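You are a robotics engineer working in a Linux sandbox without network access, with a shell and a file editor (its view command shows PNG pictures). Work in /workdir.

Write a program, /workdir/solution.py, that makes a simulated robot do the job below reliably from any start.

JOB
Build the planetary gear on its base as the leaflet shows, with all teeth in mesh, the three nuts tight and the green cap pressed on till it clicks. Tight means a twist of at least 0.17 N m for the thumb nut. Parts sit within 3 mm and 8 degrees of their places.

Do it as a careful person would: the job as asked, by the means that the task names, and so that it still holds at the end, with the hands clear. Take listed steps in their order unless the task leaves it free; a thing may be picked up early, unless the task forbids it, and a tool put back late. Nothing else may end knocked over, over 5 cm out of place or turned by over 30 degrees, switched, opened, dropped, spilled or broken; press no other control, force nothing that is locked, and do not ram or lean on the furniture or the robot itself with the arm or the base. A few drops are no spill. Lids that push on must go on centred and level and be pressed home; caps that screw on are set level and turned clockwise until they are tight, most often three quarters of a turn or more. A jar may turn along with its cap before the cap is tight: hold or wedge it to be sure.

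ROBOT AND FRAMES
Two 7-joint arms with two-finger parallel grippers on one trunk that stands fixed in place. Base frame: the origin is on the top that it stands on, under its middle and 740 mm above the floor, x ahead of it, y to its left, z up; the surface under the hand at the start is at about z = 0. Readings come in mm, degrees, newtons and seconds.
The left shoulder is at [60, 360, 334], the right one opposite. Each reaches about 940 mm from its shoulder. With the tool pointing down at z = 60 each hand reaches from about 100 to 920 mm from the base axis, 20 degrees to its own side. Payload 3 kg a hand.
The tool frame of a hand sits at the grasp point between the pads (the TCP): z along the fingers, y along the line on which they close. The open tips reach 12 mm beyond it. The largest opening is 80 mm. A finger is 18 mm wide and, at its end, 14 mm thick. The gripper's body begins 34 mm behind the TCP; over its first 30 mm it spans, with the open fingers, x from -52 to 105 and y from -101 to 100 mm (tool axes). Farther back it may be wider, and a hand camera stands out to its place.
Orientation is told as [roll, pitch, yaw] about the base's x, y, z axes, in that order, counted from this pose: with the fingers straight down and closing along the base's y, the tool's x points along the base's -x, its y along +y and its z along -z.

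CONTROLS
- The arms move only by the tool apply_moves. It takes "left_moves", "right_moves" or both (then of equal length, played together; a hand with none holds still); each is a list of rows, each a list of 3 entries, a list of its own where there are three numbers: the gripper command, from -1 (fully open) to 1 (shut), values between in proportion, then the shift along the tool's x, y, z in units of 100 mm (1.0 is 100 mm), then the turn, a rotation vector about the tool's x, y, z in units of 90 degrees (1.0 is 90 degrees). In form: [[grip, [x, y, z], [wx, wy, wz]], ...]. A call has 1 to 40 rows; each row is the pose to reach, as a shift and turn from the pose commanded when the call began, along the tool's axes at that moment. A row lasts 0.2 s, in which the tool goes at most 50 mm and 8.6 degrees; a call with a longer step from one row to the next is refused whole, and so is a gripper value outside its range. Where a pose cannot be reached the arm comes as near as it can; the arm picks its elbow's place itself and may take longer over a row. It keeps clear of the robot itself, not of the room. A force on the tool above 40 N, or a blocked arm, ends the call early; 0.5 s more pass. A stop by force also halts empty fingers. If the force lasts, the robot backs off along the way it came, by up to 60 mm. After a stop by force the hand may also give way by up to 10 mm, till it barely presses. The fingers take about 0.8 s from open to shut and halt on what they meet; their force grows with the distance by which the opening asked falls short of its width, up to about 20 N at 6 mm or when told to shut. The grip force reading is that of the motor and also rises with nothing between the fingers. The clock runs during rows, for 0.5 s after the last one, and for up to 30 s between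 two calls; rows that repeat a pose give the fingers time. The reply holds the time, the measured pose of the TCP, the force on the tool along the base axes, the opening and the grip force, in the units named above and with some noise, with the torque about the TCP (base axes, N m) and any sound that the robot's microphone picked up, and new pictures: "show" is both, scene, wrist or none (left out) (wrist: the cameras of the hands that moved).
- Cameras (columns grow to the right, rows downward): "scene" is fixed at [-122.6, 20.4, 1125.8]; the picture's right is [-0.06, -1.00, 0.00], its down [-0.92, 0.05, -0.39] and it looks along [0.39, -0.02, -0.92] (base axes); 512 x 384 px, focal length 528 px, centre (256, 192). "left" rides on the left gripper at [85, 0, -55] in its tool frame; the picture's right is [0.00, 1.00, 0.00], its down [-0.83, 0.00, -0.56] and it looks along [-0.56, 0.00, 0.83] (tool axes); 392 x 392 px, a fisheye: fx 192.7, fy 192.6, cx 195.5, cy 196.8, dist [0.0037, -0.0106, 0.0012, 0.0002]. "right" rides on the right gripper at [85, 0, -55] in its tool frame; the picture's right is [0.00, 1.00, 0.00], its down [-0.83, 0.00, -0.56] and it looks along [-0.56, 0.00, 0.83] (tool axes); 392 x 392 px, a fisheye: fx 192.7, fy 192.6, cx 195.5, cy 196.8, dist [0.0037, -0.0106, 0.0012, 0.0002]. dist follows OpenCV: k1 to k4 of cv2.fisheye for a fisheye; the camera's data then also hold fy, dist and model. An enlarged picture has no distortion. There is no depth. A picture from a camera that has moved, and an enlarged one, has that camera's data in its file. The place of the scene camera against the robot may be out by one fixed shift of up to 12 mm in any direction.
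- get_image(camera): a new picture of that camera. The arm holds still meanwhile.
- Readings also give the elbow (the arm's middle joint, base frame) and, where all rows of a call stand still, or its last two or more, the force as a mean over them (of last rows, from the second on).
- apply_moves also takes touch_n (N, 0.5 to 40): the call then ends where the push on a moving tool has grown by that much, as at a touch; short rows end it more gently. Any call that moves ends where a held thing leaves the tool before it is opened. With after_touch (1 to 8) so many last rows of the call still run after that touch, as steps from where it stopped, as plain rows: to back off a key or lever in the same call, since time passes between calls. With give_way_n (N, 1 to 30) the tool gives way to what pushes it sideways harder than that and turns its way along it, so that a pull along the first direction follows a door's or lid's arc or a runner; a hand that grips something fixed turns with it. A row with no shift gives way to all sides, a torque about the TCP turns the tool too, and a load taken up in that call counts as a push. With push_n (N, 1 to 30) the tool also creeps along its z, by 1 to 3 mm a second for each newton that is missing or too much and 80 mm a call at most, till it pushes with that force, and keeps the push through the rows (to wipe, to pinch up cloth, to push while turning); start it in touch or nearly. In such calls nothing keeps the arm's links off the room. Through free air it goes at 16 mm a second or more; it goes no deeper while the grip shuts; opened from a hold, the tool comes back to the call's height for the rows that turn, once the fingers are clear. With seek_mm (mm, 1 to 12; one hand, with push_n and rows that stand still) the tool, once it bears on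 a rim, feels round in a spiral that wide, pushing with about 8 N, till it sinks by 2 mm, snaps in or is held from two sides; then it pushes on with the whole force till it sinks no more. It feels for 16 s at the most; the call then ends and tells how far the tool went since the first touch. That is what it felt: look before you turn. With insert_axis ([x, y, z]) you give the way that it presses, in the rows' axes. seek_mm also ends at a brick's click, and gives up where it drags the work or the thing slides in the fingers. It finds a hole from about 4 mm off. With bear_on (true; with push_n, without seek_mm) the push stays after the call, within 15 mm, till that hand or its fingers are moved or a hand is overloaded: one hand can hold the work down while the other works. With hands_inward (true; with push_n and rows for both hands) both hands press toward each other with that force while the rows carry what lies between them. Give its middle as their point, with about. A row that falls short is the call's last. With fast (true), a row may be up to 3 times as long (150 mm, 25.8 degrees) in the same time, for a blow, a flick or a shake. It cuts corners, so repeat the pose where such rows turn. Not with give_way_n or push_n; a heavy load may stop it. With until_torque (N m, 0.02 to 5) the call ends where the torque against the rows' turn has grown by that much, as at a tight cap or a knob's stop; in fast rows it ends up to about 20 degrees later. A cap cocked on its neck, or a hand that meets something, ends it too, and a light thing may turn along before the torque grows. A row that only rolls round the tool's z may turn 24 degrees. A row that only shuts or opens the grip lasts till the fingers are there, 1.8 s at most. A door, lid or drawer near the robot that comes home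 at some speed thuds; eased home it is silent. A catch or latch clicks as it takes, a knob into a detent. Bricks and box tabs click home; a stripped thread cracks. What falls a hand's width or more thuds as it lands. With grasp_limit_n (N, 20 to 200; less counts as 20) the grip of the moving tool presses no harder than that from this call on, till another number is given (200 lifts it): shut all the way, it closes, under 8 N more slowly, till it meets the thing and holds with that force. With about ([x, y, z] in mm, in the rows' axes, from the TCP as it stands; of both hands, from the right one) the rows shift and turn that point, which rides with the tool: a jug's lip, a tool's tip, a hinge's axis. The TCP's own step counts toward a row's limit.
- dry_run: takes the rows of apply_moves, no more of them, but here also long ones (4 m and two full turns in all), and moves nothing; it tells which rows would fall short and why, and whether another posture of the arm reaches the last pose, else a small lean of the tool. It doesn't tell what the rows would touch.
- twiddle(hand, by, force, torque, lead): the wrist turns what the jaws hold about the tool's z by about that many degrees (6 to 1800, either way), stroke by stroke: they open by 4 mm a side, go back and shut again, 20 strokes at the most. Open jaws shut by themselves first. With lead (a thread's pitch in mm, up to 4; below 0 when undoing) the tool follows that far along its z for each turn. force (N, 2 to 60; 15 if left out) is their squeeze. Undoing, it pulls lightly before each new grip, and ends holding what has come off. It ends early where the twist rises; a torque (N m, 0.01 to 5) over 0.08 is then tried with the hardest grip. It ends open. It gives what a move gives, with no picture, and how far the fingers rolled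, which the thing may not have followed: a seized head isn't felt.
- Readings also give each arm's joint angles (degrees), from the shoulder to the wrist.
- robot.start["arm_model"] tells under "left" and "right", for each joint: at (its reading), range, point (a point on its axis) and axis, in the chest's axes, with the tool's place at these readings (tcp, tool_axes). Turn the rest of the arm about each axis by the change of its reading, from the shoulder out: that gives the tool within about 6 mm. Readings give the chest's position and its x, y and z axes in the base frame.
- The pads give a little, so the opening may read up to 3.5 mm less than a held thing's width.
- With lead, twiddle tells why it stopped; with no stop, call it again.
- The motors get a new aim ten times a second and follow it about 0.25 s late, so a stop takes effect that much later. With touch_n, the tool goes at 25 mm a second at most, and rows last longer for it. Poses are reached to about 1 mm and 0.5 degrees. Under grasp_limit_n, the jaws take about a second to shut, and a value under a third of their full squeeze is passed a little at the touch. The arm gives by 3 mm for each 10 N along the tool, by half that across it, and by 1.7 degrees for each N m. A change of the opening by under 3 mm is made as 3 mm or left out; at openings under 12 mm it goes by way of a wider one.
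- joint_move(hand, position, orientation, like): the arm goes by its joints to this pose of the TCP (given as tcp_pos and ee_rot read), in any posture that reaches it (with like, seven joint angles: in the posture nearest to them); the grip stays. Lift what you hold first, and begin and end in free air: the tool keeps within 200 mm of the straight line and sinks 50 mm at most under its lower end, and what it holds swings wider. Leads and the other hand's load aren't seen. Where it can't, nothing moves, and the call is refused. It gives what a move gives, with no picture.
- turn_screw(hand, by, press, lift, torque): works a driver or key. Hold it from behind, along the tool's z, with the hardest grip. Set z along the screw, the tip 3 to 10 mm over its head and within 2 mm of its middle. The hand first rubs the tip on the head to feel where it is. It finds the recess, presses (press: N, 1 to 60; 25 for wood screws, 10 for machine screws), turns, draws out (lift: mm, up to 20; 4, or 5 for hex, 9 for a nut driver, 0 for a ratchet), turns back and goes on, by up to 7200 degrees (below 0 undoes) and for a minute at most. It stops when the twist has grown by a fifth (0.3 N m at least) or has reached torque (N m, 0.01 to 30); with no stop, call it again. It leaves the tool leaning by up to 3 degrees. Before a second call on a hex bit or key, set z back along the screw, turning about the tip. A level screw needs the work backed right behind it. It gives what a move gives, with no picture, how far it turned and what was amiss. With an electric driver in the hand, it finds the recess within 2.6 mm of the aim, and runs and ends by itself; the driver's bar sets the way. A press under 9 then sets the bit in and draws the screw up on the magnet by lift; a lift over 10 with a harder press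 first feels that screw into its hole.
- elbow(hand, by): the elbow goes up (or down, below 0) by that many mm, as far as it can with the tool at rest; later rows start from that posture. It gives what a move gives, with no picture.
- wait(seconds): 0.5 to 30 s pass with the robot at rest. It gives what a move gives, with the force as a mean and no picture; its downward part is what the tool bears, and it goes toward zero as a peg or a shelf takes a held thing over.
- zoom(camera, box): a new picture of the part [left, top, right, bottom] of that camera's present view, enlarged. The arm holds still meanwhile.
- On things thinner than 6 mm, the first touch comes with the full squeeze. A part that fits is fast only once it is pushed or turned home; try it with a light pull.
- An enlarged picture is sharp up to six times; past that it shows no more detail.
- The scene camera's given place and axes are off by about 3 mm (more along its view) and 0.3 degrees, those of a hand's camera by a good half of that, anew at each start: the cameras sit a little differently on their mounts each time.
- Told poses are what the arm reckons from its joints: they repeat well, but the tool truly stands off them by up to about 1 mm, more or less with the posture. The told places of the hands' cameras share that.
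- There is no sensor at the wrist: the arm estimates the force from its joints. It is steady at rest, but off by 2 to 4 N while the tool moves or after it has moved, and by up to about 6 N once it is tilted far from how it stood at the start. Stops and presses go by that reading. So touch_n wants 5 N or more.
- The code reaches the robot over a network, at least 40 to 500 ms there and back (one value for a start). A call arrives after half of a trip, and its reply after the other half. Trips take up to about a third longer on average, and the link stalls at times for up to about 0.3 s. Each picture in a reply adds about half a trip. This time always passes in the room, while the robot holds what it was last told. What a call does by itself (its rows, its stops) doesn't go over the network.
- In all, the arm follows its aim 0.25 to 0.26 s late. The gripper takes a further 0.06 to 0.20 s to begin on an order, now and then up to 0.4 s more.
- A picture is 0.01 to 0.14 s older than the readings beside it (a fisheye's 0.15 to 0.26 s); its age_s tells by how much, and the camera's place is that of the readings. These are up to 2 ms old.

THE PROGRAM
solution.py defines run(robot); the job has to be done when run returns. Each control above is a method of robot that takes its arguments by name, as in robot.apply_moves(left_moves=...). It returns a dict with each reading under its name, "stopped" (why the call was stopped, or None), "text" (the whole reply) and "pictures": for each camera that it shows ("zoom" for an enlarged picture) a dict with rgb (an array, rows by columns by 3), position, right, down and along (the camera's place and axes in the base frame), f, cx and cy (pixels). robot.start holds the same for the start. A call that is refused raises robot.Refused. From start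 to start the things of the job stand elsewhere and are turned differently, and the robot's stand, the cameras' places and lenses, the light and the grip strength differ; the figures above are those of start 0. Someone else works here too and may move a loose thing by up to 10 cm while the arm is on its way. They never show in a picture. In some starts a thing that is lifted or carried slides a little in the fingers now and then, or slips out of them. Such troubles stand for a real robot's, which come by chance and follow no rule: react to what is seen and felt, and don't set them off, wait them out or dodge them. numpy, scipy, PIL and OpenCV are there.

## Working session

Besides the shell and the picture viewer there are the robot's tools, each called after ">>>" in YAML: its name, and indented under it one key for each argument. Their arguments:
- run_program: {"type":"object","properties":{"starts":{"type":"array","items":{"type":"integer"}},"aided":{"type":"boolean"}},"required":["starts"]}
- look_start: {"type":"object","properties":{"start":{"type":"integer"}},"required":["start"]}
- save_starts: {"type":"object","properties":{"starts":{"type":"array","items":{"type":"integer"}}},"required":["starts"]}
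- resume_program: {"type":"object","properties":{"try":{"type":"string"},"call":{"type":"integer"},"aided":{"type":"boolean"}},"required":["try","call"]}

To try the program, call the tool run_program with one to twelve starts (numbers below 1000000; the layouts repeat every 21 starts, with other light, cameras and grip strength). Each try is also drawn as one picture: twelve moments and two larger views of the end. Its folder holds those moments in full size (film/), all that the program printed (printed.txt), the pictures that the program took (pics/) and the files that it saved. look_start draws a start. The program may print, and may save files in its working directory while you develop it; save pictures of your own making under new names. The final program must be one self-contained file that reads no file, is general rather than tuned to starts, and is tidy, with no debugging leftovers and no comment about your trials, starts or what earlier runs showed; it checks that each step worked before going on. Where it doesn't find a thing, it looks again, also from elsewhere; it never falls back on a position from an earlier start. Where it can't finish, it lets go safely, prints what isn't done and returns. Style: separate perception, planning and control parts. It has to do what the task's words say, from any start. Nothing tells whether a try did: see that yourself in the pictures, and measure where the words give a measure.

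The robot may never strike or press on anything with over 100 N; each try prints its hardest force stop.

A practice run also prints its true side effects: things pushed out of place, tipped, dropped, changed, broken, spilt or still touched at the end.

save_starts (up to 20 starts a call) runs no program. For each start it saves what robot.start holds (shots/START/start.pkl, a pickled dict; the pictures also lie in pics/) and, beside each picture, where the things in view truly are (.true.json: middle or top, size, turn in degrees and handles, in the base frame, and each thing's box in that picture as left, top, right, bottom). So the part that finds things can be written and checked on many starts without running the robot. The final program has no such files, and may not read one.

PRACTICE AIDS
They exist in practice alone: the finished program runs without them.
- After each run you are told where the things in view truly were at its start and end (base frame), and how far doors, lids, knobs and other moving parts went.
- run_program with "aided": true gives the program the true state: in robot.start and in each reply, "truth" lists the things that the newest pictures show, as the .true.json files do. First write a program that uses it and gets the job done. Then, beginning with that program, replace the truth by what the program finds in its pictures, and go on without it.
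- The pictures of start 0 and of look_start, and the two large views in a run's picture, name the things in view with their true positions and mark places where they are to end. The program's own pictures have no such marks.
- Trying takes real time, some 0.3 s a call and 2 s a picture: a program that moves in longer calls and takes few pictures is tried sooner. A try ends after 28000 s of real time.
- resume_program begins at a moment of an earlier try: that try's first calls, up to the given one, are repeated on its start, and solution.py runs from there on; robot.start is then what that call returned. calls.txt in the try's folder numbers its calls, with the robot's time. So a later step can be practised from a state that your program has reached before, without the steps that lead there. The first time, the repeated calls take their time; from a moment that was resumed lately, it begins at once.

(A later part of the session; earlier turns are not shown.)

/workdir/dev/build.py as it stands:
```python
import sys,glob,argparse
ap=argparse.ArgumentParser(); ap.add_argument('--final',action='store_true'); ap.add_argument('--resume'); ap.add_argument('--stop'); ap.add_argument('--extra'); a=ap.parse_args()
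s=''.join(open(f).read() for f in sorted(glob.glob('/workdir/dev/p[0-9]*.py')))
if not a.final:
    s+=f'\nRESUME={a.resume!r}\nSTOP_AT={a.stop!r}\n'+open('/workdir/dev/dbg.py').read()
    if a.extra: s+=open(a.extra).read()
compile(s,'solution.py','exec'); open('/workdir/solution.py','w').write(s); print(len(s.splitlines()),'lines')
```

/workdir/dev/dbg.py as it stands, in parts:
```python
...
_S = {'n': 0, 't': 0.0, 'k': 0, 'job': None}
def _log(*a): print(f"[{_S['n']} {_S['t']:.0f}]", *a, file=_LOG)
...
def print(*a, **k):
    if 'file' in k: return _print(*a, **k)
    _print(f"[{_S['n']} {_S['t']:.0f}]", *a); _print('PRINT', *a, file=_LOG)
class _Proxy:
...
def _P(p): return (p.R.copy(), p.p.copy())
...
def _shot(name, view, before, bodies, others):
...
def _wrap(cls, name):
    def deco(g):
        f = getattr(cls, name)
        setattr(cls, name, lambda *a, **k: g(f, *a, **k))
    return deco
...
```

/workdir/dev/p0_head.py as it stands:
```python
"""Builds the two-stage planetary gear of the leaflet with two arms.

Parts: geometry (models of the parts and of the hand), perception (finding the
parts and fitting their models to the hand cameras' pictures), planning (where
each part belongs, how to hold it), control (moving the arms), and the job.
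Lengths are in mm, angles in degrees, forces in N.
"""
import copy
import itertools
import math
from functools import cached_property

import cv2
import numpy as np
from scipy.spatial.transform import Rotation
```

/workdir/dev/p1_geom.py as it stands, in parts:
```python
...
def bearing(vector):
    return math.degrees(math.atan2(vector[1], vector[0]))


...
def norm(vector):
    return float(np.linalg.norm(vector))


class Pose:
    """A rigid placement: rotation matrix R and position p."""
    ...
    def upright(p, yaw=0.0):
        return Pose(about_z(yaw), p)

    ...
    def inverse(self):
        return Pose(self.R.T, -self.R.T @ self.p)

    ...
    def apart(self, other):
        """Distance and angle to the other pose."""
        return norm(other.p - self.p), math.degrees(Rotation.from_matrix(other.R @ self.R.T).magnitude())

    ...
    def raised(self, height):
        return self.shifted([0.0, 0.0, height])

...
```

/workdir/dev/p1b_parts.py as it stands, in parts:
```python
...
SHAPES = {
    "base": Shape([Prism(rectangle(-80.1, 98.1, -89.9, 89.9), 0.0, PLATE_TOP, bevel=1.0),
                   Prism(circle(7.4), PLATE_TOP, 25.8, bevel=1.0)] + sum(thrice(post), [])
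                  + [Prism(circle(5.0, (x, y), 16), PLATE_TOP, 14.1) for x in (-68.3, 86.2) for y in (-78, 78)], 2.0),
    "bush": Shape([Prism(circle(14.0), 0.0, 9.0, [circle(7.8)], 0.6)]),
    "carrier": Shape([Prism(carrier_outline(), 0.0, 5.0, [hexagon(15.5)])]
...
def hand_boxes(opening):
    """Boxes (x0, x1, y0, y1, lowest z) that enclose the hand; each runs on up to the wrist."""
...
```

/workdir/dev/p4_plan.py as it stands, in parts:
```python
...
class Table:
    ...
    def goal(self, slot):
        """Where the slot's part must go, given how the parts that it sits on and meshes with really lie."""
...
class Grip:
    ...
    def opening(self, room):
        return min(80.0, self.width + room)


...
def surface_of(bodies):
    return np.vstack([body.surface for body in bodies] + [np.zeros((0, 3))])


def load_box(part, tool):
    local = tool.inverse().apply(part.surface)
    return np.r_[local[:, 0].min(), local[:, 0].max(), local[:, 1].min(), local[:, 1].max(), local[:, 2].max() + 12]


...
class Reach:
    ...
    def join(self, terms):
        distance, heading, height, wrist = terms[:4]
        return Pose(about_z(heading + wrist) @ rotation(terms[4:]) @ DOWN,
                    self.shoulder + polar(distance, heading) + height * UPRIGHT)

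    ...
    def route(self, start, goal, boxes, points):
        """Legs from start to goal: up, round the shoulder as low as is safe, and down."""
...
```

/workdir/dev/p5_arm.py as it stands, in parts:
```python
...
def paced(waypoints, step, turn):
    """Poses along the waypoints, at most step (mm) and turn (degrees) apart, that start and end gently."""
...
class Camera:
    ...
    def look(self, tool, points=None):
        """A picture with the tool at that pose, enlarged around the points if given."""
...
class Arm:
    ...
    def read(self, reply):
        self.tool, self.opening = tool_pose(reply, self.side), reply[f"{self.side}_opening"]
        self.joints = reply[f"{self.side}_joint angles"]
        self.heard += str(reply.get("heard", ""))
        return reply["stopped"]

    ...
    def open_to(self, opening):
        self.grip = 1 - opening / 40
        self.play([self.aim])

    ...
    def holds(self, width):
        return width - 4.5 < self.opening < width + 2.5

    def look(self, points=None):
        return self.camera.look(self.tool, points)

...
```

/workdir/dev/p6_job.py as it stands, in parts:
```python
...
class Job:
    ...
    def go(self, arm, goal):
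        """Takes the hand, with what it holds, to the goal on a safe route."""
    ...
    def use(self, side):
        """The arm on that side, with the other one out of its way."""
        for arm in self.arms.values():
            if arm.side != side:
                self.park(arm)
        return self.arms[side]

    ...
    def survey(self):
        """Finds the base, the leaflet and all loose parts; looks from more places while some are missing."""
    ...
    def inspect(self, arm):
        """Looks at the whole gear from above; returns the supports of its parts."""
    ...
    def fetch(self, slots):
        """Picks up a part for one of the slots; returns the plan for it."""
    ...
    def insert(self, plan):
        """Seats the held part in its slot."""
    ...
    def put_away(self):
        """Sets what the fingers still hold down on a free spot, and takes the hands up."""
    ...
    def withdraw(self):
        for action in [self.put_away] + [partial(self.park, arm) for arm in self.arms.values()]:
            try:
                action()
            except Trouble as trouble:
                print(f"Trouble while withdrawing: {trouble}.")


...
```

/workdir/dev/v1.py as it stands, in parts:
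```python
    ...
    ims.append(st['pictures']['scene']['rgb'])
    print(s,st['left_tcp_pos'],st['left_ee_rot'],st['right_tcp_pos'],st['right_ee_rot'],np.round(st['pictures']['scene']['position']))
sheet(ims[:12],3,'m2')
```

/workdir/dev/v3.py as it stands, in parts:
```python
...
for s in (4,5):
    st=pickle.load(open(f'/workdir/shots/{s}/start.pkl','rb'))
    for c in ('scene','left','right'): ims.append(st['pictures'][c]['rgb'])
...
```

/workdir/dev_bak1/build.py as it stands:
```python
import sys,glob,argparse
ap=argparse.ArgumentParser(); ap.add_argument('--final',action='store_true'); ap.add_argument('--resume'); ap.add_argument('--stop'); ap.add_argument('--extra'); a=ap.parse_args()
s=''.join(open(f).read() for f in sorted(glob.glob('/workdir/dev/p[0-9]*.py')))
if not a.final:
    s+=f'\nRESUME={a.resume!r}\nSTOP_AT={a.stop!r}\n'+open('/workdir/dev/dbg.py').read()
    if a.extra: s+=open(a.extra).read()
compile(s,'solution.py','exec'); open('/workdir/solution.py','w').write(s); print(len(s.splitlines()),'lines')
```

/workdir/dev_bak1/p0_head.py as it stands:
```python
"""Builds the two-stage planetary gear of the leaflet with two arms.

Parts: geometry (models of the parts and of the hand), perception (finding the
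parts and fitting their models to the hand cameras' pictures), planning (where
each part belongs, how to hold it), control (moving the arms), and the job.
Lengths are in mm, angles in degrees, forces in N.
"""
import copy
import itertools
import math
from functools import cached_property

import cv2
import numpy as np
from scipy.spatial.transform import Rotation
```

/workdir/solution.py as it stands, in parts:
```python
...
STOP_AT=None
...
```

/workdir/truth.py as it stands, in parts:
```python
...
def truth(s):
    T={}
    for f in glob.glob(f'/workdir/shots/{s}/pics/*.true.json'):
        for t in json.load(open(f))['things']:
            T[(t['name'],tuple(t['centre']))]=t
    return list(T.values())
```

```bash
cd /workdir; sed -i 's/from functools import cached_property/from functools import cached_property, partial/' dev/p0_head.py; grep -n "\.reply\|NUT_TORQUE" dev/*.py | head; for r in 012_start0 012_start1 012_start9; do ls -l --time-style=full-iso runs/$r/L*.jpg | sed -n '1p;$p' | awk '{print $7,$9}'; done; ls shots/9 shots/9/pics; python3 - <<'E'
import json,glob
f=sorted(glob.glob('/workdir/shots/9/pics/*scene.true.json'))[0]
d=json.load(open(f)); print(json.dumps(d)[:1500])
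E
cat truth.py; tail -30 runs/012_start0/log.txt | cut -c1-220; cat runs/012_start0/printed.txt | tail
```

```text
dev/p6_job.py:20:    NUT_PITCH, NUT_TORQUE = 1.0, 0.17
dev/p6_job.py:295:            resists = arm.roll(70.0, 5.0, until_torque=self.NUT_TORQUE)
14:19:52.647794888 runs/012_start0/L0005_survey.jpg
14:21:04.930852628 runs/012_start0/L0011_sight_bush.jpg
14:23:16.964901046 runs/012_start1/L0005_survey.jpg
14:33:47.845045457 runs/012_start1/L0126_check.jpg
14:23:14.299549350 runs/012_start9/L0005_survey.jpg
14:39:18.618349444 runs/012_start9/L0229_check.jpg
shots/9:
pics
start.pkl

shots/9/pics:
000_left.json
000_left.png
000_left.true.json
000_right.json
000_right.png
000_right.true.json
000_scene.json
000_scene.png
000_scene.true.json
{"time_s": 0.0, "things": [{"name": "bronze bush", "centre": [459.0, 362.0, 5.0], "size": [28.0, 28.0, 9.0], "yaw": -98.0, "tilt": 0, "foot_top_z": [0.0, 9.0], "box": [171, 230, 184, 243]}, {"name": "planet carrier", "centre": [356.0, 237.0, 11.0], "size": [81.0, 72.0, 22.0], "yaw": -86.0, "tilt": 0, "foot_top_z": [0.0, 22.0], "box": [228, 199, 265, 229]}, {"name": "ring gear", "centre": [195.0, 208.0, 13.0], "size": [147.0, 150.0, 25.0], "yaw": -69.0, "tilt": 0, "foot_top_z": [0.0, 25.0], "box": [286, 214, 336, 267]}, {"name": "planet gear", "centre": [161.0, 425.0, 9.0], "size": [41.0, 41.0, 18.0], "yaw": -124.0, "tilt": 0, "foot_top_z": [0.0, 18.0], "box": [270, 319, 292, 341]}, {"name": "planet gear", "centre": [360.0, 469.0, 9.0], "size": [41.0, 41.0, 18.0], "yaw": -115.0, "tilt": 0, "foot_top_z": [0.0, 18.0], "box": [171, 285, 193, 306]}, {"name": "planet gear", "centre": [279.0, 427.0, 9.0], "size": [41.0, 41.0, 18.0], "yaw": -99.0, "tilt": 0, "foot_top_z": [0.0, 18.0], "box": [218, 290, 239, 310]}, {"name": "sun gear",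 "centre": [404.0, 351.0, 12.0], "size": [41.0, 41.0, 25.0], "yaw": -96.0, "tilt": 0, "foot_top_z": [0.0, 25.0], "box": [191, 236, 211, 253]}, {"name": "planet carrier", "centre": [431.0, -86.0, 11.0], "size": [81.0, 72.0, 22.0], "yaw": -74.0, "tilt": 0, "foot_top_z": [0.0, 22.0], "box": [279, 112, 309, 136]}, {"name": "ring gear", "centre": [178.0, -138.0, 13.0], "size": [147.0, 150.0, 25.0], "yaw": -83.0, "tilt": 0, "foot_top_z": [0.0, 25.0], "box": [3
import json,glob,pickle
def truth(s):
    T={}
    for f in glob.glob(f'/workdir/shots/{s}/pics/*.true.json'):
        for t in json.load(open(f))['things']:
            T[(t['name'],tuple(t['centre']))]=t
    return list(T.values())
[0 0] MOUNT {'left': array([ 85.52,  -2.11, -54.3 ]), 'right': array([ 86.36,   0.92, -57.65])}
[1 2]   apply r 7  [543.2, -133.2, 330.1] [0.0, 0.0, 0.0] F [0.8, -2.3, -1.4] T [0.13, 0.09, -0.16] o 80.0 q7 25.0  
[2 4]   apply r 8  [429.8, -300.2, 329.7] [-0.1, 20.0, 0.0] F [0.6, -0.6, -0.6] T [-0.14, 0.08, -0.2] o 80.0 q7 8.2  
[3 6]   apply l 4  [525.8, 323.0, 330.1] [0.0, -0.1, 0.0] F [-0.9, -0.8, -0.8] T [0.03, -0.16, 0.03] o 80.0 q7 3.6  
[4 8]   apply l 6  [430.4, 300.2, 330.4] [0.0, 20.0, -0.1] F [-0.7, -1.3, 1.1] T [0.02, -0.06, 0.13] o 80.0 q7 5.5  
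[5 8]   get_image {'camera': 'left'}
[6 8]   get_image {'camera': 'right'}
[6 8] SURVEY base [295.    -7.27   2.  ] yaw 0.0 tilt 0.0 leaflet [524.  -5.   4.] [('ring', [217.0, -144.0], 20), ('ring', [160.0, 72.0], 15), ('bridge', [429.0, -344.0], 0), ('wheel', [467.0, 371.0], 0), ('planet', [19
[6 8] === FILL ['bush']
[7 26]   apply r 15  [342.8, -642.9, 299.8] [-0.2, -0.1, -44.7] F [-0.1, -1.5, 0.2] T [-0.07, -0.11, -0.1] o 80.0 q7 11.7  
[9 26] PLAN bush left cost 6.3 lean 0.0 [520.65 245.59  14.2 ] [475. -14.  14. -76.] -> [295.    -7.27  28.2 ] [436. -57.  28. -63.]
[10 30]   apply l 18  [520.3, 245.7, 64.6] [0.1, 0.0, -90.1] F [-0.5, -1.0, 1.3] T [0.06, -0.04, 0.23] o 43.0 q7 -70.4  
[11 30]   zoom {'camera': 'left', 'box': [161, 167, 236, 242]}
[11 30] SIGHT bush support 0.95 [520.31 245.74   0.  ] yaw -0.0 tilt 0.0 moved [-0.34  0.15  0.  ]
[13 30] PLAN bush left cost 6.3 lean 0.0 [520.31 245.74  14.2 ] [474. -14.  14. -76.] -> [295.    -7.27  28.2 ] [436. -57.  28. -63.]
[14 33]   apply l 7  [520.5, 245.7, 41.5] [0.1, 0.0, -90.1] F [-0.5, -0.9, 1.6] T [0.08, -0.03, 0.05] o 43.0 q7 -69.3  
[15 34]   apply l 2  [520.5, 245.8, 31.2] [0.1, 0.0, -90.1] F [-1.0, -0.2, 1.5] T [-0.01, -0.01, 0.21] o 43.0 q7 -68.8  
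[16 35]   apply l 4 {'touch_n': 8.0} [521.0, 245.8, 14.5] [0.1, 0.0, -90.1] F [0.5, -1.7, 2.1] T [0.21, 0.12, 0.08] o 43.0 q7 -68.2  
[17 37]   apply l 2  [520.5, 245.8, 14.6] [0.1, 0.0, -90.1] F [0.1, -1.2, 1.6] T [0.19, 0.12, 0.15] o 26.7 q7 -68.1  
[18 41]   apply l 19  [284.6, -29.7, 152.3] [0.1, 0.5, -130.8] F [-0.1, -1.3, 2.0] T [0.22, 0.06, 0.11] o 0.0 q7 -67.7 stopped in row 17 (left hand): the held thing left the tool; the comma heard: thud
PRINT the left arm was stopped: stopped in row 17 (left hand): the held thing left the tool; the commanded pose is now the measured one
PRINT Stopped because the left arm was stopped: stopped in row 17 (left hand): the held thing left the tool; the commanded pose is now the measured one. Not done: bush, carrier 1, ring 1, planet 1a, planet 1b, planet 1c,
[19 43]   apply l 7  [284.4, -29.4, 200.2] [0.1, 0.5, -130.8] F [-1.7, -0.6, 1.0] T [0.07, -0.34, -0.12] o 0.0 q7 -73.7  
[20 48]   apply l 24  [406.8, 571.3, 290.3] [0.1, 0.0, 22.2] F [0.3, -1.6, 1.8] T [0.24, 0.09, 0.14] o 0.0 q7 -8.5  
[21 50]   apply l 5  [342.3, 643.2, 300.5] [-0.2, 0.0, 45.0] F [0.4, -0.1, 0.5] T [-0.02, 0.12, 0.05] o 0.0 q7 2.2  
[18 41] the left arm was stopped: stopped in row 17 (left hand): the held thing left the tool; the commanded pose is now the measured one
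[18 41] Stopped because the left arm was stopped: stopped in row 17 (left hand): the held thing left the tool; the commanded pose is now the measured one. Not done: bush, carrier 1, ring 1, planet 1a, planet 1b, planet 1c, sun 1, carrier 2, ring 2, planet 2a, planet 2b, planet 2c, sun 2, bridge, nut a, nut b, nut c, wheel, cap.
```

```bash
cd /workdir; for r in runs/006* runs/009* runs/012* runs/013* runs/014* runs/015*; do echo $r; ls -ltr --time-style=full-iso $r | awk 'NR>1{print substr($7,1,8),$9}' | sed -n '1,2p;$p' | tr '\n' ' '; echo; ls -ltr --time-style=full-iso $r/pics | awk 'NR>1{print substr($7,1,8),$9}' | sed -n '1p;$p' | tr '\n' ' '; echo; done; nproc; free -m
```

```text
runs/006_start1
00:00:00 film.png 00:00:00 calls.txt 12:39:39 film 
00:00:00 008_zoom.png 00:00:00 000_left.json 
runs/006_start12
00:00:00 film.png 00:00:00 calls.txt 12:39:18 film 
00:00:00 008_zoom.png 00:00:00 000_left.json 
runs/006_start5
00:00:00 film.png 00:00:00 calls.txt 12:39:12 film 
00:00:00 008_zoom.png 00:00:00 000_left.json 
runs/006_start9
00:00:00 film.png 00:00:00 calls.txt 12:39:16 film 
00:00:00 008_zoom.png 00:00:00 000_left.json 
runs/009_start0
00:00:00 film.png 00:00:00 calls.txt 13:40:14 film 
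00:00:00 081_zoom.png 00:00:00 000_left.json 
runs/009_start1
00:00:00 film.png 00:00:00 calls.txt 13:45:25 film 
00:00:00 104_right.png 00:00:00 000_left.json 
runs/009_start9
00:00:00 film.png 00:00:00 calls.txt 13:43:08 film 
00:00:00 061_zoom.png 00:00:00 000_left.json 
runs/012_start0
00:00:00 film.png 00:00:00 calls.txt 14:21:51 film 
00:00:00 013_zoom.png 00:00:00 000_left.json 
runs/012_start1
00:00:00 film.png 00:00:00 calls.txt 14:34:30 film 
00:00:00 149_zoom.png 00:00:00 000_left.json 
runs/012_start9
00:00:00 film.png 00:00:00 calls.txt 14:40:24 film 
00:00:00 262_zoom.png 00:00:00 000_left.json 
runs/013_start9
00:00:00 film.png 00:00:00 calls.txt 15:06:01 film 
00:00:00 371_zoom.png 00:00:00 263_zoom.json 
runs/014_start9
00:00:00 film.png 00:00:00 calls.txt 16:15:16 film 
00:00:00 735_right.png 00:00:00 366_zoom.json 
runs/015_start9
00:00:00 film.png 00:00:00 calls.txt 17:30:36 film 
00:00:00 726_zoom.png 00:00:00 479_zoom.json 
2
               total        used        free      shared  buff/cache   available
Mem:            3984         245        3834          13          58        3739
Swap:              0           0           0
```

```bash
cd /workdir/dev; cat > /tmp/mk_x4.py <<'E'
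import pickle,time,sys
drop={}
for s in map(int,sys.argv[1:]):
    d=pickle.load(open(f'/workdir/shots/{s}/start.pkl','rb')); drop[s]=(list(d['left_tcp_pos']),list(d['right_tcp_pos']))
open('/tmp/x4.py','w').write(f'''
LAUNCH={time.time()}; DROP={drop!r}
'''+r'''
import os as _os
def _wall(): return (_time.time()-LAUNCH)/60
_log('WALL start', round(_wall(),1), _os.getcwd(), _os.getpid(), _os.cpu_count())
if abs(_wall())>180: STOP_AT='planet 1'; LAUNCH=_time.time()
_ga=_Proxy.__getattr__
def _ga2(s,name):
    call=_ga(s,name)
    def timed(**kw):
        if _wall()>90: raise SystemExit
        r=call(**kw)
        if r.get('truth'): _S['truth']=r['truth']
        return r
    return timed
_Proxy.__getattr__=_ga2
@_wrap(Job,'fill')
def _(f,self,slots):
    _log('WALL',round(_wall(),1),'cpu',round(_time.process_time())); f(self,slots)
def _things():
    t=_S.get('truth') or []
    return t['things'] if isinstance(t,dict) else t
def _two_views(job,arm,spot,tag):
    """close views of a spot from two sides"""
    arm.grip=-1.0
    if arm.aim.p[2]<170: job.go(arm,arm.aim.raised(170-arm.aim.p[2]))
    seen={}
    for wrist in (-50,40):
        off=spot-arm.reach.shoulder
        pose=arm.reach.join([np.clip(norm(off[:2]),330,560),bearing(off),190,wrist-30*arm.reach.sign,0,0,0])
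        job.go(arm,pose)
        view=arm.look(); _shot(tag,view,[],[],[])
        for t in _things(): seen[t['name'],tuple(t['centre'])]=t
    return list(seen.values())
@_wrap(Job,'recover')
def _(f,self):
    if self.held and not self.held[0].holds(self.held[2].width):
        arm,part=self.held[:2]; self.held=None
        _log('NATURAL DROP',part.kind,'tool',arm.tool.p,'picked at',part.pose.p)
        for t in _two_views(self,arm,arm.tool.p*[1,1,0],'drop_'+part.kind): _log('   TRUTH',t['name'],t['centre'],t['size'],t['yaw'],t['tilt'])
    f(self)
NAMES={'bush':'bush','planet':'planet gear','sun':'sun','nut':'nut','cap':'cap','wheel':'wheel','carrier':'carrier','bridge':'bridge','ring':'ring'}
def _drops(robot,seed):
    job=Job(robot); rng=np.random.default_rng(seed); job.survey(); table=job.table
    job.inspect(job.use("left" if table.base.pose.p[1] > -30 else "right"))
    table.goal=lambda slot: table.base.pose@slot.pose
    slots={s.name:s for step in job.steps for s in step}
    for name in ['planet 1a','nut a','sun 1','bush','cap','planet 2a','nut b','sun 2','wheel','planet 1b','nut c','planet 2b','carrier 1','planet 1c','planet 2c','bridge','carrier 2','ring 1']:
        try:
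            plan=job.fetch([slots[name]]); arm,part,grip,in_tool=job.held; origin=part.pose
            over=(plan.goal@in_tool.inverse()).raised(plan.slot.entry+21 if plan.slot else 30)
            boxes=np.vstack([hand_boxes(arm.opening),load_box(part,arm.aim)])
            poses,start=[],arm.aim
            for leg in arm.reach.route(arm.aim,over,boxes,surface_of(table.things(but=part))):
                poses+=paced([start]+leg,44.0,7.8); start=leg[-1]
            k=int(rng.integers(2,max(3,len(poses)-6))); poses=(poses+[start]*3)[:min(k+4,40)]
            while arm.aim.apart(poses[-1])[1]>160: poses=poses[:-1]
            k=min(k,len(poses)-2)
            rows=arm.rows(poses); arm.grip=1-grip.opening(15)/40
            for row in rows[arm.side+'_moves'][k:]: row[0]=arm.grip
            arm.read(robot.apply_moves(**rows)); arm.aim=arm.tool; job.held=None
            at=(poses[k]@in_tool).p
            _log('DROP',name,'from',origin.p,'released at',at,'speed',np.round((poses[k+1].p-poses[k].p)*5))
            things=_two_views(job,arm,at*[1,1,0],'drop_'+part.kind)
            known=[p.pose.p[:2] for p in table.loose if p is not part]
            new=[t for t in things if NAMES[part.kind] in t['name'] and min(norm(np.array(t['centre'][:2])-q) for q in known)>(14 if part.shape.radius>40 else 6)]
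            for t in new: _log('   LANDED',t['name'],t['centre'],t['size'],t['yaw'],t['tilt'],'away',round(norm(np.array(t['centre'][:2])-at[:2])))
            _pk.dump(dict(name=name,at=at,things=things,new=new,base=_P(table.base.pose),leaflet=_P(table.leaflet.pose),loose=[(p.kind,p.shape is not None and [k for k,v in SHAPES.items() if v is p.shape][0],_P(p.pose)) for p in table.loose if p is not part]),open(f"D{_S['n']:04d}.pkl",'wb'))
            part.pose=Pose.upright([*new[0]['centre'][:2],max(0,new[0]['centre'][2]+new[0]['size'][2]/2-part.shape.height)] if new else at*[1,1,0],0); part.kind='dropped'
        except Trouble as e:
            print('trouble',name,e)
            if job.held: job.held[0].open_to(80); job.held=None
            job.put_away()
    job.withdraw(); job.survey()
_run2=_run
def _run(robot):
    if _wall()>15: _log('late'); raise SystemExit
    for s,(l,r) in DROP.items():
        if norm(np.subtract(l,robot.start['left_tcp_pos']))<1 and norm(np.subtract(r,robot.start['right_tcp_pos']))<1:
            _log('DROP EXPERIMENT',s); return _drops(robot,s)
    _run2(robot); _log('WALL end',round(_wall(),1))
''')
print(drop)
E
python3 /tmp/mk_x4.py 14 15 16 && python3 build.py --extra /tmp/x4.py && python3 - <<'E'
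import pickle
for s in range(20):
    d=pickle.load(open(f'/workdir/shots/{s}/start.pkl','rb')); print(s,d['left_tcp_pos'],d['right_tcp_pos'])
import sys; sys.path.insert(0,'/workdir')
from truth import truth
print({t['name'] for t in truth(9)})
E
```

```text
{14: ([567.1, 351.5, 348.7], [581.6, -114.0, 381.6]), 15: ([536.0, 284.2, 279.5], [589.1, -192.6, 364.2]), 16: ([578.4, 296.8, 287.5], [613.6, -206.7, 373.4])}
1874 lines
0 [526.0, 323.0, 312.2] [543.8, -133.3, 295.6]
1 [572.8, 328.0, 374.5] [580.7, -119.5, 350.0]
2 [604.1, 339.9, 363.3] [596.7, -213.4, 319.6]
3 [557.8, 246.0, 287.9] [560.3, -159.5, 291.8]
4 [564.7, 260.6, 276.6] [635.9, -279.6, 379.9]
5 [523.8, 400.1, 290.2] [668.6, -164.0, 374.3]
6 [488.5, 275.7, 368.1] [625.6, -174.9, 309.4]
7 [532.2, 257.6, 355.1] [549.6, -149.0, 299.4]
8 [521.0, 99.4, 317.8] [567.0, -309.4, 321.2]
9 [420.2, 541.9, 353.3] [550.1, 46.4, 293.7]
10 [468.9, 253.4, 382.3] [566.0, -208.8, 357.5]
11 [637.5, 165.7, 312.7] [509.7, -316.7, 347.0]
12 [435.1, 470.4, 356.9] [587.9, 32.6, 355.1]
13 [441.5, 312.3, 344.6] [651.0, -172.7, 348.6]
14 [567.1, 351.5, 348.7] [581.6, -114.0, 381.6]
15 [536.0, 284.2, 279.5] [589.1, -192.6, 364.2]
16 [578.4, 296.8, 287.5] [613.6, -206.7, 373.4]
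17 [520.0, 237.5, 381.8] [490.2, -184.2, 332.4]
18 [590.7, 374.2, 316.2] [582.5, -201.5, 288.9]
19 [430.8, 357.0, 340.4] [516.5, -99.3, 323.7]
{'planet carrier', 'top bridge', 'white handwheel', 'thumb nut', 'planet gear', 'ring gear', 'sun gear', 'bronze bush'}
```

>>> run_program:
  starts: [2,3,14,4,6,7,15,8,10,11,13,16]
  aided: true

```text
start 2: the program ran to its end; ended at 0 s after 0 calls; force stops 0; side effects: none; picture: runs/016_start2/film.png
truly, at the start (base frame, mm): bronze bush middle [549.0, 283.0, 5.0], turned -95.0 degrees; planet carrier middle [389.0, 189.0, 11.0], turned -99.0 degrees; ring gear middle [161.0, 212.0, 13.0], turned -89.0 degrees; planet gear middle [179.0, 355.0, 9.0], turned -126.0 degrees; planet gear middle [282.0, 293.0, 9.0], turned -60.0 degrees; planet gear middle [285.0, 458.0, 9.0], turned -124.0 degrees; sun gear middle [283.0, 190.0, 12.0], turned -88.0 degrees; planet carrier middle [425.0, -157.0, 11.0], turned -103.0 degrees; ring gear middle [252.0, -228.0, 13.0], turned -70.0 degrees; planet gear middle [220.0, -375.0, 9.0], turned -87.0 degrees; planet gear middle [281.0, -363.0, 9.0], turned -78.0 degrees; planet gear middle [265.0, -470.0, 9.0], turned -78.0 degrees; sun gear middle [349.0, -450.0, 12.0], turned -112.0 degrees; top bridge middle [500.0, -328.0, 8.0], turned -115.0 degrees; white handwheel middle [503.0, 384.0, 14.0], turned -123.0 degrees; thumb nut middle [408.0, 39.0, 7.0], turned -118.0 degrees
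truly, at the end (base frame, mm): bronze bush middle [549.0, 283.0, 5.0], turned -95.0 degrees; planet carrier middle [389.0, 189.0, 11.0], turned -99.0 degrees; ring gear middle [161.0, 212.0, 13.0], turned -89.0 degrees; planet gear middle [179.0, 355.0, 9.0], turned -126.0 degrees; planet gear middle [282.0, 293.0, 9.0], turned -60.0 degrees; planet gear middle [285.0, 458.0, 9.0], turned -124.0 degrees; sun gear middle [283.0, 190.0, 12.0], turned -88.0 degrees; planet carrier middle [425.0, -157.0, 11.0], turned -103.0 degrees; ring gear middle [252.0, -228.0, 13.0], turned -70.0 degrees; planet gear middle [220.0, -375.0, 9.0], turned -87.0 degrees; planet gear middle [281.0, -363.0, 9.0], turned -78.0 degrees; planet gear middle [265.0, -470.0, 9.0], turned -78.0 degrees; sun gear middle [349.0, -450.0, 12.0], turned -112.0 degrees; top bridge middle [500.0, -328.0, 8.0], turned -115.0 degrees; white handwheel middle [503.0, 384.0, 14.0], turned -123.0 degrees; thumb nut middle [408.0, 39.0, 7.0], turned -118.0 degrees
[0 0] stopped for practice

start 3: the program ran to its end; ended at 0 s after 0 calls; force stops 0; side effects: none; picture: runs/016_start3/film.png
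truly, at the start (base frame, mm): bronze bush middle [571.0, 234.0, 5.0], turned -90.0 degrees; planet carrier middle [417.0, 188.0, 11.0], turned -111.0 degrees; ring gear middle [258.0, 169.0, 13.0], turned -96.0 degrees; planet gear middle [247.0, 296.0, 9.0], turned -66.0 degrees; planet gear middle [325.0, 305.0, 9.0], turned -107.0 degrees; planet gear middle [395.0, 367.0, 9.0], turned -126.0 degrees; sun gear middle [507.0, 268.0, 12.0], turned -75.0 degrees; planet carrier middle [372.0, -166.0, 11.0], turned -67.0 degrees; ring gear middle [156.0, -184.0, 13.0], turned -60.0 degrees; planet gear middle [206.0, -391.0, 9.0], turned -121.0 degrees; planet gear middle [329.0, -357.0, 9.0], turned -81.0 degrees; planet gear middle [280.0, -482.0, 9.0], turned -62.0 degrees; sun gear middle [356.0, -508.0, 12.0], turned -115.0 degrees; top bridge middle [460.0, -342.0, 8.0], turned -93.0 degrees; white handwheel middle [556.0, 346.0, 14.0], turned -61.0 degrees; thumb nut middle [441.0, 33.0, 7.0], turned -90.0 degrees
truly, at the end (base frame, mm): bronze bush middle [571.0, 234.0, 5.0], turned -90.0 degrees; planet carrier middle [417.0, 188.0, 11.0], turned -111.0 degrees; ring gear middle [258.0, 169.0, 13.0], turned -96.0 degrees; planet gear middle [247.0, 296.0, 9.0], turned -66.0 degrees; planet gear middle [325.0, 305.0, 9.0], turned -107.0 degrees; planet gear middle [395.0, 367.0, 9.0], turned -126.0 degrees; sun gear middle [507.0, 268.0, 12.0], turned -75.0 degrees; planet carrier middle [372.0, -166.0, 11.0], turned -67.0 degrees; ring gear middle [156.0, -184.0, 13.0], turned -60.0 degrees; planet gear middle [206.0, -391.0, 9.0], turned -121.0 degrees; planet gear middle [329.0, -357.0, 9.0], turned -81.0 degrees; planet gear middle [280.0,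 -482.0, 9.0], turned -62.0 degrees; sun gear middle [356.0, -508.0, 12.0], turned -115.0 degrees; top bridge middle [460.0, -342.0, 8.0], turned -93.0 degrees; white handwheel middle [556.0, 346.0, 14.0], turned -61.0 degrees; thumb nut middle [441.0, 33.0, 7.0], turned -90.0 degrees
[0 0] stopped for practice

start 14: the program ran to its end; ended at 726 s after 355 calls; force stops 0; side effects: none; picture: runs/016_start14/film.png
truly, at the start (base frame, mm): bronze bush middle [464.0, 289.0, 5.0], turned -87.0 degrees; planet carrier middle [373.0, 211.0, 11.0], turned -106.0 degrees; ring gear middle [191.0, 159.0, 13.0], turned -70.0 degrees; planet gear middle [241.0, 345.0, 9.0], turned -116.0 degrees; planet gear middle [338.0, 339.0, 9.0], turned -64.0 degrees; planet gear middle [343.0, 434.0, 9.0], turned -90.0 degrees; sun gear middle [414.0, 342.0, 12.0], turned -83.0 degrees; planet carrier middle [428.0, -178.0, 11.0], turned -108.0 degrees; ring gear middle [257.0, -166.0, 13.0], turned -67.0 degrees; planet gear middle [214.0, -315.0, 9.0], turned -82.0 degrees; planet gear middle [308.0, -376.0, 9.0], turned -90.0 degrees; planet gear middle [210.0, -419.0, 9.0], turned -84.0 degrees; sun gear middle [365.0, -466.0, 12.0], turned -69.0 degrees; top bridge middle [470.0, -331.0, 8.0], turned -88.0 degrees; white handwheel middle [529.0, 358.0, 14.0], turned -79.0 degrees; thumb nut middle [407.0, 12.0, 7.0], turned -90.0 degrees
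truly, at the end (base frame, mm): bronze bush middle [453.0, 225.0, 5.0], turned -87.0 degrees; planet carrier middle [372.0, 188.0, 11.0], turned -104.0 degrees; ring gear middle [191.0, 159.0, 13.0], turned -70.0 degrees; planet gear middle [251.0, 354.0, 9.0], turned -122.0 degrees; planet gear middle [358.0, 287.0, 9.0], turned -70.0 degrees; planet gear middle [344.0, 431.0, 9.0], turned -91.0 degrees; sun gear middle [420.0, 262.0, 12.0], turned -84.0 degrees; planet carrier middle [429.0, -177.0, 11.0], turned -108.0 degrees; ring gear middle [259.0, -167.0, 13.0], turned -66.0 degrees; planet gear middle [218.0, -288.0, 9.0], turned -84.0 degrees; planet gear middle [314.0, -379.0, 9.0], turned -90.0 degrees; planet gear middle [248.0, -416.0, 9.0], turned -91.0 degrees; sun gear middle [416.0, -225.0, 12.0], turned -49.0 degrees; top bridge middle [458.0, -229.0, 17.0], turned -89.0 degrees; white handwheel middle [592.0, 303.0, 14.0], turned -130.0 degrees; thumb nut middle [407.0, 12.0, 7.0], turned -91.0 degrees

start 4: the program ran to its end; ended at 0 s after 0 calls; force stops 0; side effects: none; picture: runs/016_start4/film.png
truly, at the start (base frame, mm): bronze bush middle [515.0, 206.0, 5.0], turned -120.0 degrees; planet carrier middle [362.0, 35.0, 11.0], turned -96.0 degrees; ring gear middle [200.0, 86.0, 13.0], turned -73.0 degrees; planet gear middle [313.0, 246.0, 9.0], turned -109.0 degrees; planet gear middle [275.0, 336.0, 9.0], turned -102.0 degrees; sun gear middle [450.0, 229.0, 12.0], turned -62.0 degrees; planet carrier middle [323.0, -265.0, 11.0], turned -112.0 degrees; ring gear middle [139.0, -188.0, 13.0], turned -60.0 degrees; planet gear middle [196.0, -448.0, 9.0], turned -95.0 degrees; planet gear middle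 [345.0, -420.0, 9.0], turned -86.0 degrees; planet gear middle [149.0, -558.0, 9.0], turned -94.0 degrees; sun gear middle [366.0, -554.0, 12.0], turned -67.0 degrees; top bridge middle [482.0, -414.0, 8.0], turned -81.0 degrees; white handwheel middle [377.0, 135.0, 14.0], turned -90.0 degrees; thumb nut middle [424.0, -70.0, 7.0], turned -78.0 degrees; thumb nut middle [361.0, 307.0, 7.0], turned -90.0 degrees
truly, at the end (base frame, mm): bronze bush middle [515.0, 206.0, 5.0], turned -120.0 degrees; planet carrier middle [362.0, 35.0, 11.0], turned -96.0 degrees; ring gear middle [200.0, 86.0, 13.0], turned -73.0 degrees; planet gear middle [313.0, 246.0, 9.0], turned -109.0 degrees; planet gear middle [275.0, 336.0, 9.0], turned -102.0 degrees; sun gear middle [450.0, 229.0, 12.0], turned -62.0 degrees; planet carrier middle [323.0, -265.0, 11.0], turned -112.0 degrees; ring gear middle [139.0, -188.0, 13.0], turned -60.0 degrees; planet gear middle [196.0, -448.0, 9.0], turned -95.0 degrees; planet gear middle [345.0, -420.0, 9.0], turned -86.0 degrees; planet gear middle [149.0, -558.0, 9.0], turned -94.0 degrees; sun gear middle [366.0, -554.0, 12.0], turned -67.0 degrees; top bridge middle [482.0, -414.0, 8.0], turned -81.0 degrees; white handwheel middle [377.0, 135.0, 14.0], turned -90.0 degrees; thumb nut middle [424.0, -70.0, 7.0], turned -78.0 degrees; thumb nut middle [361.0, 307.0, 7.0], turned -90.0 degrees
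[0 0] stopped for practice

start 6: the program ran to its end; ended at 0 s after 0 calls; force stops 0; side effects: none; picture: runs/016_start6/film.png
truly, at the start (base frame, mm): bronze bush middle [466.0, 318.0, 5.0], turned -79.0 degrees; planet carrier middle [407.0, 193.0, 11.0], turned -101.0 degrees; ring gear middle [232.0, 217.0, 13.0], turned -101.0 degrees; planet gear middle [211.0, 378.0, 9.0], turned -116.0 degrees; planet gear middle [288.0, 352.0, 9.0], turned -75.0 degrees; planet gear middle [342.0, 447.0, 9.0], turned -103.0 degrees; sun gear middle [388.0, 285.0, 12.0], turned -73.0 degrees; planet carrier middle [346.0, -186.0, 11.0], turned -73.0 degrees; ring gear middle [182.0, -206.0, 13.0], turned -68.0 degrees; planet gear middle [205.0, -366.0, 9.0], turned -112.0 degrees; planet gear middle [377.0, -334.0, 9.0], turned -91.0 degrees; planet gear middle [219.0, -463.0, 9.0], turned -59.0 degrees; sun gear middle [384.0, -507.0, 12.0], turned -115.0 degrees; top bridge middle [530.0, -312.0, 8.0], turned -96.0 degrees; white handwheel middle [542.0, 370.0, 14.0], turned -95.0 degrees; thumb nut middle [424.0, 43.0, 7.0], turned -75.0 degrees
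truly, at the end (base frame, mm): bronze bush middle [466.0, 318.0, 5.0], turned -79.0 degrees; planet carrier middle [407.0, 193.0, 11.0], turned -101.0 degrees; ring gear middle [232.0, 217.0, 13.0], turned -101.0 degrees; planet gear middle [211.0, 378.0, 9.0], turned -116.0 degrees; planet gear middle [288.0, 352.0, 9.0], turned -75.0 degrees; planet gear middle [342.0, 447.0, 9.0], turned -103.0 degrees; sun gear middle [388.0, 285.0, 12.0], turned -73.0 degrees; planet carrier middle [346.0, -186.0, 11.0], turned -73.0 degrees; ring gear middle [182.0, -206.0, 13.0], turned -68.0 degrees; planet gear middle [205.0, -366.0, 9.0], turned -112.0 degrees; planet gear middle [377.0, -334.0, 9.0], turned -91.0 degrees; planet gear middle [219.0, -463.0, 9.0], turned -59.0 degrees; sun gear middle [384.0, -507.0, 12.0], turned -115.0 degrees; top bridge middle [530.0, -312.0, 8.0], turned -96.0 degrees; white handwheel middle [542.0, 370.0, 14.0], turned -95.0 degrees; thumb nut middle [424.0, 43.0, 7.0], turned -75.0 degrees
[0 0] stopped for practice

start 7: the program ran to its end; ended at 0 s after 0 calls; force stops 0; side effects: none; picture: runs/016_start7/film.png
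truly, at the start (base frame, mm): bronze bush middle [577.0, 231.0, 5.0], turned -98.0 degrees; planet carrier middle [328.0, 208.0, 11.0], turned -77.0 degrees; ring gear middle [185.0, 201.0, 13.0], turned -87.0 degrees; planet gear middle [245.0, 346.0, 9.0], turned -55.0 degrees; planet gear middle [335.0, 306.0, 9.0], turned -58.0 degrees; planet gear middle [330.0, 438.0, 9.0], turned -117.0 degrees; sun gear middle [498.0, 280.0, 12.0], turned -109.0 degrees; planet carrier middle [400.0, -107.0, 11.0], turned -75.0 degrees; ring gear middle [216.0, -124.0, 13.0], turned -108.0 degrees; planet gear middle [240.0, -335.0, 9.0], turned -128.0 degrees; planet gear middle [343.0, -292.0, 9.0], turned -68.0 degrees; planet gear middle [402.0, -459.0, 9.0], turned -94.0 degrees; sun gear middle [320.0, -509.0, 12.0], turned -101.0 degrees; top bridge middle [472.0, -336.0, 8.0], turned -89.0 degrees; white handwheel middle [485.0, 362.0, 14.0], turned -102.0 degrees; thumb nut middle [426.0, 75.0, 7.0], turned -71.0 degrees
truly, at the end (base frame, mm): bronze bush middle [577.0, 231.0, 5.0], turned -98.0 degrees; planet carrier middle [328.0, 208.0, 11.0], turned -77.0 degrees; ring gear middle [185.0, 201.0, 13.0], turned -87.0 degrees; planet gear middle [245.0, 346.0, 9.0], turned -55.0 degrees; planet gear middle [335.0, 306.0, 9.0], turned -58.0 degrees; planet gear middle [330.0, 438.0, 9.0], turned -117.0 degrees; sun gear middle [498.0, 280.0, 12.0], turned -109.0 degrees; planet carrier middle [400.0, -107.0, 11.0], turned -75.0 degrees; ring gear middle [216.0, -124.0, 13.0], turned -108.0 degrees; planet gear middle [240.0, -335.0, 9.0], turned -128.0 degrees; planet gear middle [343.0, -292.0, 9.0], turned -68.0 degrees; planet gear middle [402.0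, -459.0, 9.0], turned -94.0 degrees; sun gear middle [320.0, -509.0, 12.0], turned -101.0 degrees; top bridge middle [472.0, -336.0, 8.0], turned -89.0 degrees; white handwheel middle [485.0, 362.0, 14.0], turned -102.0 degrees; thumb nut middle [426.0, 75.0, 7.0], turned -71.0 degrees
[0 0] stopped for practice

start 15: the simulator could not run this start; take another

start 8: the simulator could not run this start; take another

start 10: the program ran to its end; ended at 0 s after 0 calls; force stops 0; side effects: none; picture: runs/016_start10/film.png
truly, at the start (base frame, mm): bronze bush middle [435.0, 197.0, 5.0], turned -65.0 degrees; planet carrier middle [319.0, 213.0, 11.0], turned -62.0 degrees; ring gear middle [176.0, 190.0, 13.0], turned -91.0 degrees; planet gear middle [251.0, 352.0, 9.0], turned -120.0 degrees; planet gear middle [350.0, 360.0, 9.0], turned -109.0 degrees; planet gear middle [169.0, 427.0, 9.0], turned -86.0 degrees; sun gear middle [501.0, 272.0, 12.0], turned -92.0 degrees; planet carrier middle [428.0, -108.0, 11.0], turned -105.0 degrees; ring gear middle [270.0, -183.0, 13.0], turned -83.0 degrees; planet gear middle [247.0, -302.0, 9.0], turned -89.0 degrees; planet gear middle [314.0, -344.0, 9.0], turned -103.0 degrees; planet gear middle [363.0, -441.0, 9.0], turned -116.0 degrees; sun gear middle [502.0, -463.0, 12.0], turned -117.0 degrees; top bridge middle [506.0, -327.0, 8.0], turned -98.0 degrees; white handwheel middle [501.0, 354.0, 14.0], turned -71.0 degrees; thumb nut middle [410.0, 32.0, 7.0], turned -122.0 degrees
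truly, at the end (base frame, mm): bronze bush middle [435.0, 197.0, 5.0], turned -65.0 degrees; planet carrier middle [319.0, 213.0, 11.0], turned -62.0 degrees; ring gear middle [176.0, 190.0, 13.0], turned -91.0 degrees; planet gear middle [251.0, 352.0, 9.0], turned -120.0 degrees; planet gear middle [350.0, 360.0, 9.0], turned -109.0 degrees; planet gear middle [169.0, 427.0, 9.0], turned -86.0 degrees; sun gear middle [501.0, 272.0, 12.0], turned -92.0 degrees; planet carrier middle [428.0, -108.0, 11.0], turned -105.0 degrees; ring gear middle [270.0, -183.0, 13.0], turned -83.0 degrees; planet gear middle [247.0, -302.0, 9.0], turned -89.0 degrees; planet gear middle [314.0, -344.0, 9.0], turned -103.0 degrees; planet gear middle [363.0, -441.0, 9.0], turned -116.0 degrees; sun gear middle [502.0, -463.0, 12.0], turned -117.0 degrees; top bridge middle [506.0, -327.0, 8.0], turned -98.0 degrees; white handwheel middle [501.0, 354.0, 14.0], turned -71.0 degrees; thumb nut middle [410.0, 32.0, 7.0], turned -122.0 degrees
[0 0] stopped for practice

start 11: the simulator could not run this start; take another

start 13: the program ran to its end; ended at 1278 s after 669 calls; force stops 1, the hardest at 40 N; side effects: none; picture: runs/016_start13/film.png
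truly, at the start (base frame, mm): bronze bush middle [417.0, 234.0, 5.0], turned -69.0 degrees; planet carrier middle [353.0, 136.0, 11.0], turned -118.0 degrees; ring gear middle [145.0, 191.0, 13.0], turned -59.0 degrees; planet gear middle [188.0, 366.0, 9.0], turned -82.0 degrees; planet gear middle [306.0, 239.0, 9.0], turned -116.0 degrees; planet gear middle [309.0, 405.0, 9.0], turned -77.0 degrees; sun gear middle [491.0, 273.0, 12.0], turned -108.0 degrees; planet carrier middle [391.0, -168.0, 11.0], turned -105.0 degrees; ring gear middle [197.0, -136.0, 13.0], turned -101.0 degrees; planet gear middle [266.0, -296.0, 9.0], turned -99.0 degrees; planet gear middle [357.0, -407.0, 9.0], turned -78.0 degrees; sun gear middle [418.0, -486.0, 12.0], turned -114.0 degrees; top bridge middle [496.0, -332.0, 8.0], turned -106.0 degrees; white handwheel middle [564.0, 280.0, 14.0], turned -93.0 degrees; thumb nut middle [465.0, 109.0, 7.0], turned -59.0 degrees; thumb nut middle [370.0, 461.0, 7.0], turned -94.0 degrees
truly, at the end (base frame, mm): planet carrier middle [288.0, -10.0, 59.0], turned -90.0 degrees; ring gear middle [304.0, -10.0, 51.0], turned -90.0 degrees; planet gear middle [261.0, -10.0, 63.0], turned -105.0 degrees; planet gear middle [313.0, 22.0, 38.0], turned -104.0 degrees; planet gear middle [260.0, -10.0, 38.0], turned -105.0 degrees; sun gear middle [296.0, -10.0, 41.0], turned -150.0 degrees; planet carrier middle [286.0, -10.0, 34.0], turned -90.0 degrees; ring gear middle [304.0, -9.0, 27.0], turned -90.0 degrees; planet gear middle [314.0, 22.0, 63.0], turned -164.0 degrees; planet gear middle [314.0, -41.0, 63.0], turned -76.0 degrees; planet gear middle [313.0, -40.0, 38.0], turned -46.0 degrees; sun gear middle [296.0, -10.0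, 66.0], turned -89.0 degrees; top bridge middle [313.0, -9.0, 72.0], turned -90.0 degrees; white handwheel middle [295.0, -10.0, 87.0], turned -89.0 degrees; thumb nut middle [258.0, -74.0, 86.0], turned -145.0 degrees; thumb nut middle [258.0, 54.0, 86.0], turned -132.0 degrees
[597 1141] Trouble: the wheel does not go into its place.
[669 1278] The gear is built.

start 16: the program ran to its end; ended at 0 s after 0 calls; force stops 0; side effects: none; picture: runs/016_start16/film.png
truly, at the start (base frame, mm): bronze bush middle [501.0, 291.0, 5.0], turned -114.0 degrees; planet carrier middle [350.0, 194.0, 11.0], turned -103.0 degrees; ring gear middle [210.0, 102.0, 13.0], turned -89.0 degrees; planet gear middle [182.0, 352.0, 9.0], turned -63.0 degrees; planet gear middle [204.0, 223.0, 9.0], turned -80.0 degrees; planet gear middle [328.0, 352.0, 9.0], turned -111.0 degrees; sun gear middle [410.0, 298.0, 12.0], turned -94.0 degrees; planet carrier middle [433.0, -83.0, 11.0], turned -79.0 degrees; ring gear middle [255.0, -233.0, 13.0], turned -80.0 degrees; planet gear middle [128.0, -256.0, 9.0], turned -107.0 degrees; planet gear middle [376.0, -395.0, 9.0], turned -110.0 degrees; planet gear middle [212.0, -368.0, 9.0], turned -83.0 degrees; sun gear middle [375.0, -481.0, 12.0], turned -97.0 degrees; top bridge middle [541.0, -285.0, 8.0], turned -92.0 degrees; white handwheel middle [523.0, 368.0, 14.0], turned -91.0 degrees; thumb nut middle [442.0, 108.0, 7.0], turned -91.0 degrees
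truly, at the end (base frame, mm): bronze bush middle [501.0, 291.0, 5.0], turned -114.0 degrees; planet carrier middle [350.0, 194.0, 11.0], turned -103.0 degrees; ring gear middle [210.0, 102.0, 13.0], turned -89.0 degrees; planet gear middle [182.0, 352.0, 9.0], turned -63.0 degrees; planet gear middle [204.0, 223.0, 9.0], turned -80.0 degrees; planet gear middle [328.0, 352.0, 9.0], turned -111.0 degrees; sun gear middle [410.0, 298.0, 12.0], turned -94.0 degrees; planet carrier middle [433.0, -83.0, 11.0], turned -79.0 degrees; ring gear middle [255.0, -233.0, 13.0], turned -80.0 degrees; planet gear middle [128.0, -256.0, 9.0], turned -107.0 degrees; planet gear middle [376.0, -395.0, 9.0], turned -110.0 degrees; planet gear middle [212.0, -368.0, 9.0], turned -83.0 degrees; sun gear middle [375.0, -481.0, 12.0], turned -97.0 degrees; top bridge middle [541.0, -285.0, 8.0], turned -92.0 degrees; white handwheel middle [523.0, 368.0, 14.0], turned -91.0 degrees; thumb nut middle [442.0, 108.0, 7.0], turned -91.0 degrees
[0 0] stopped for practice
```

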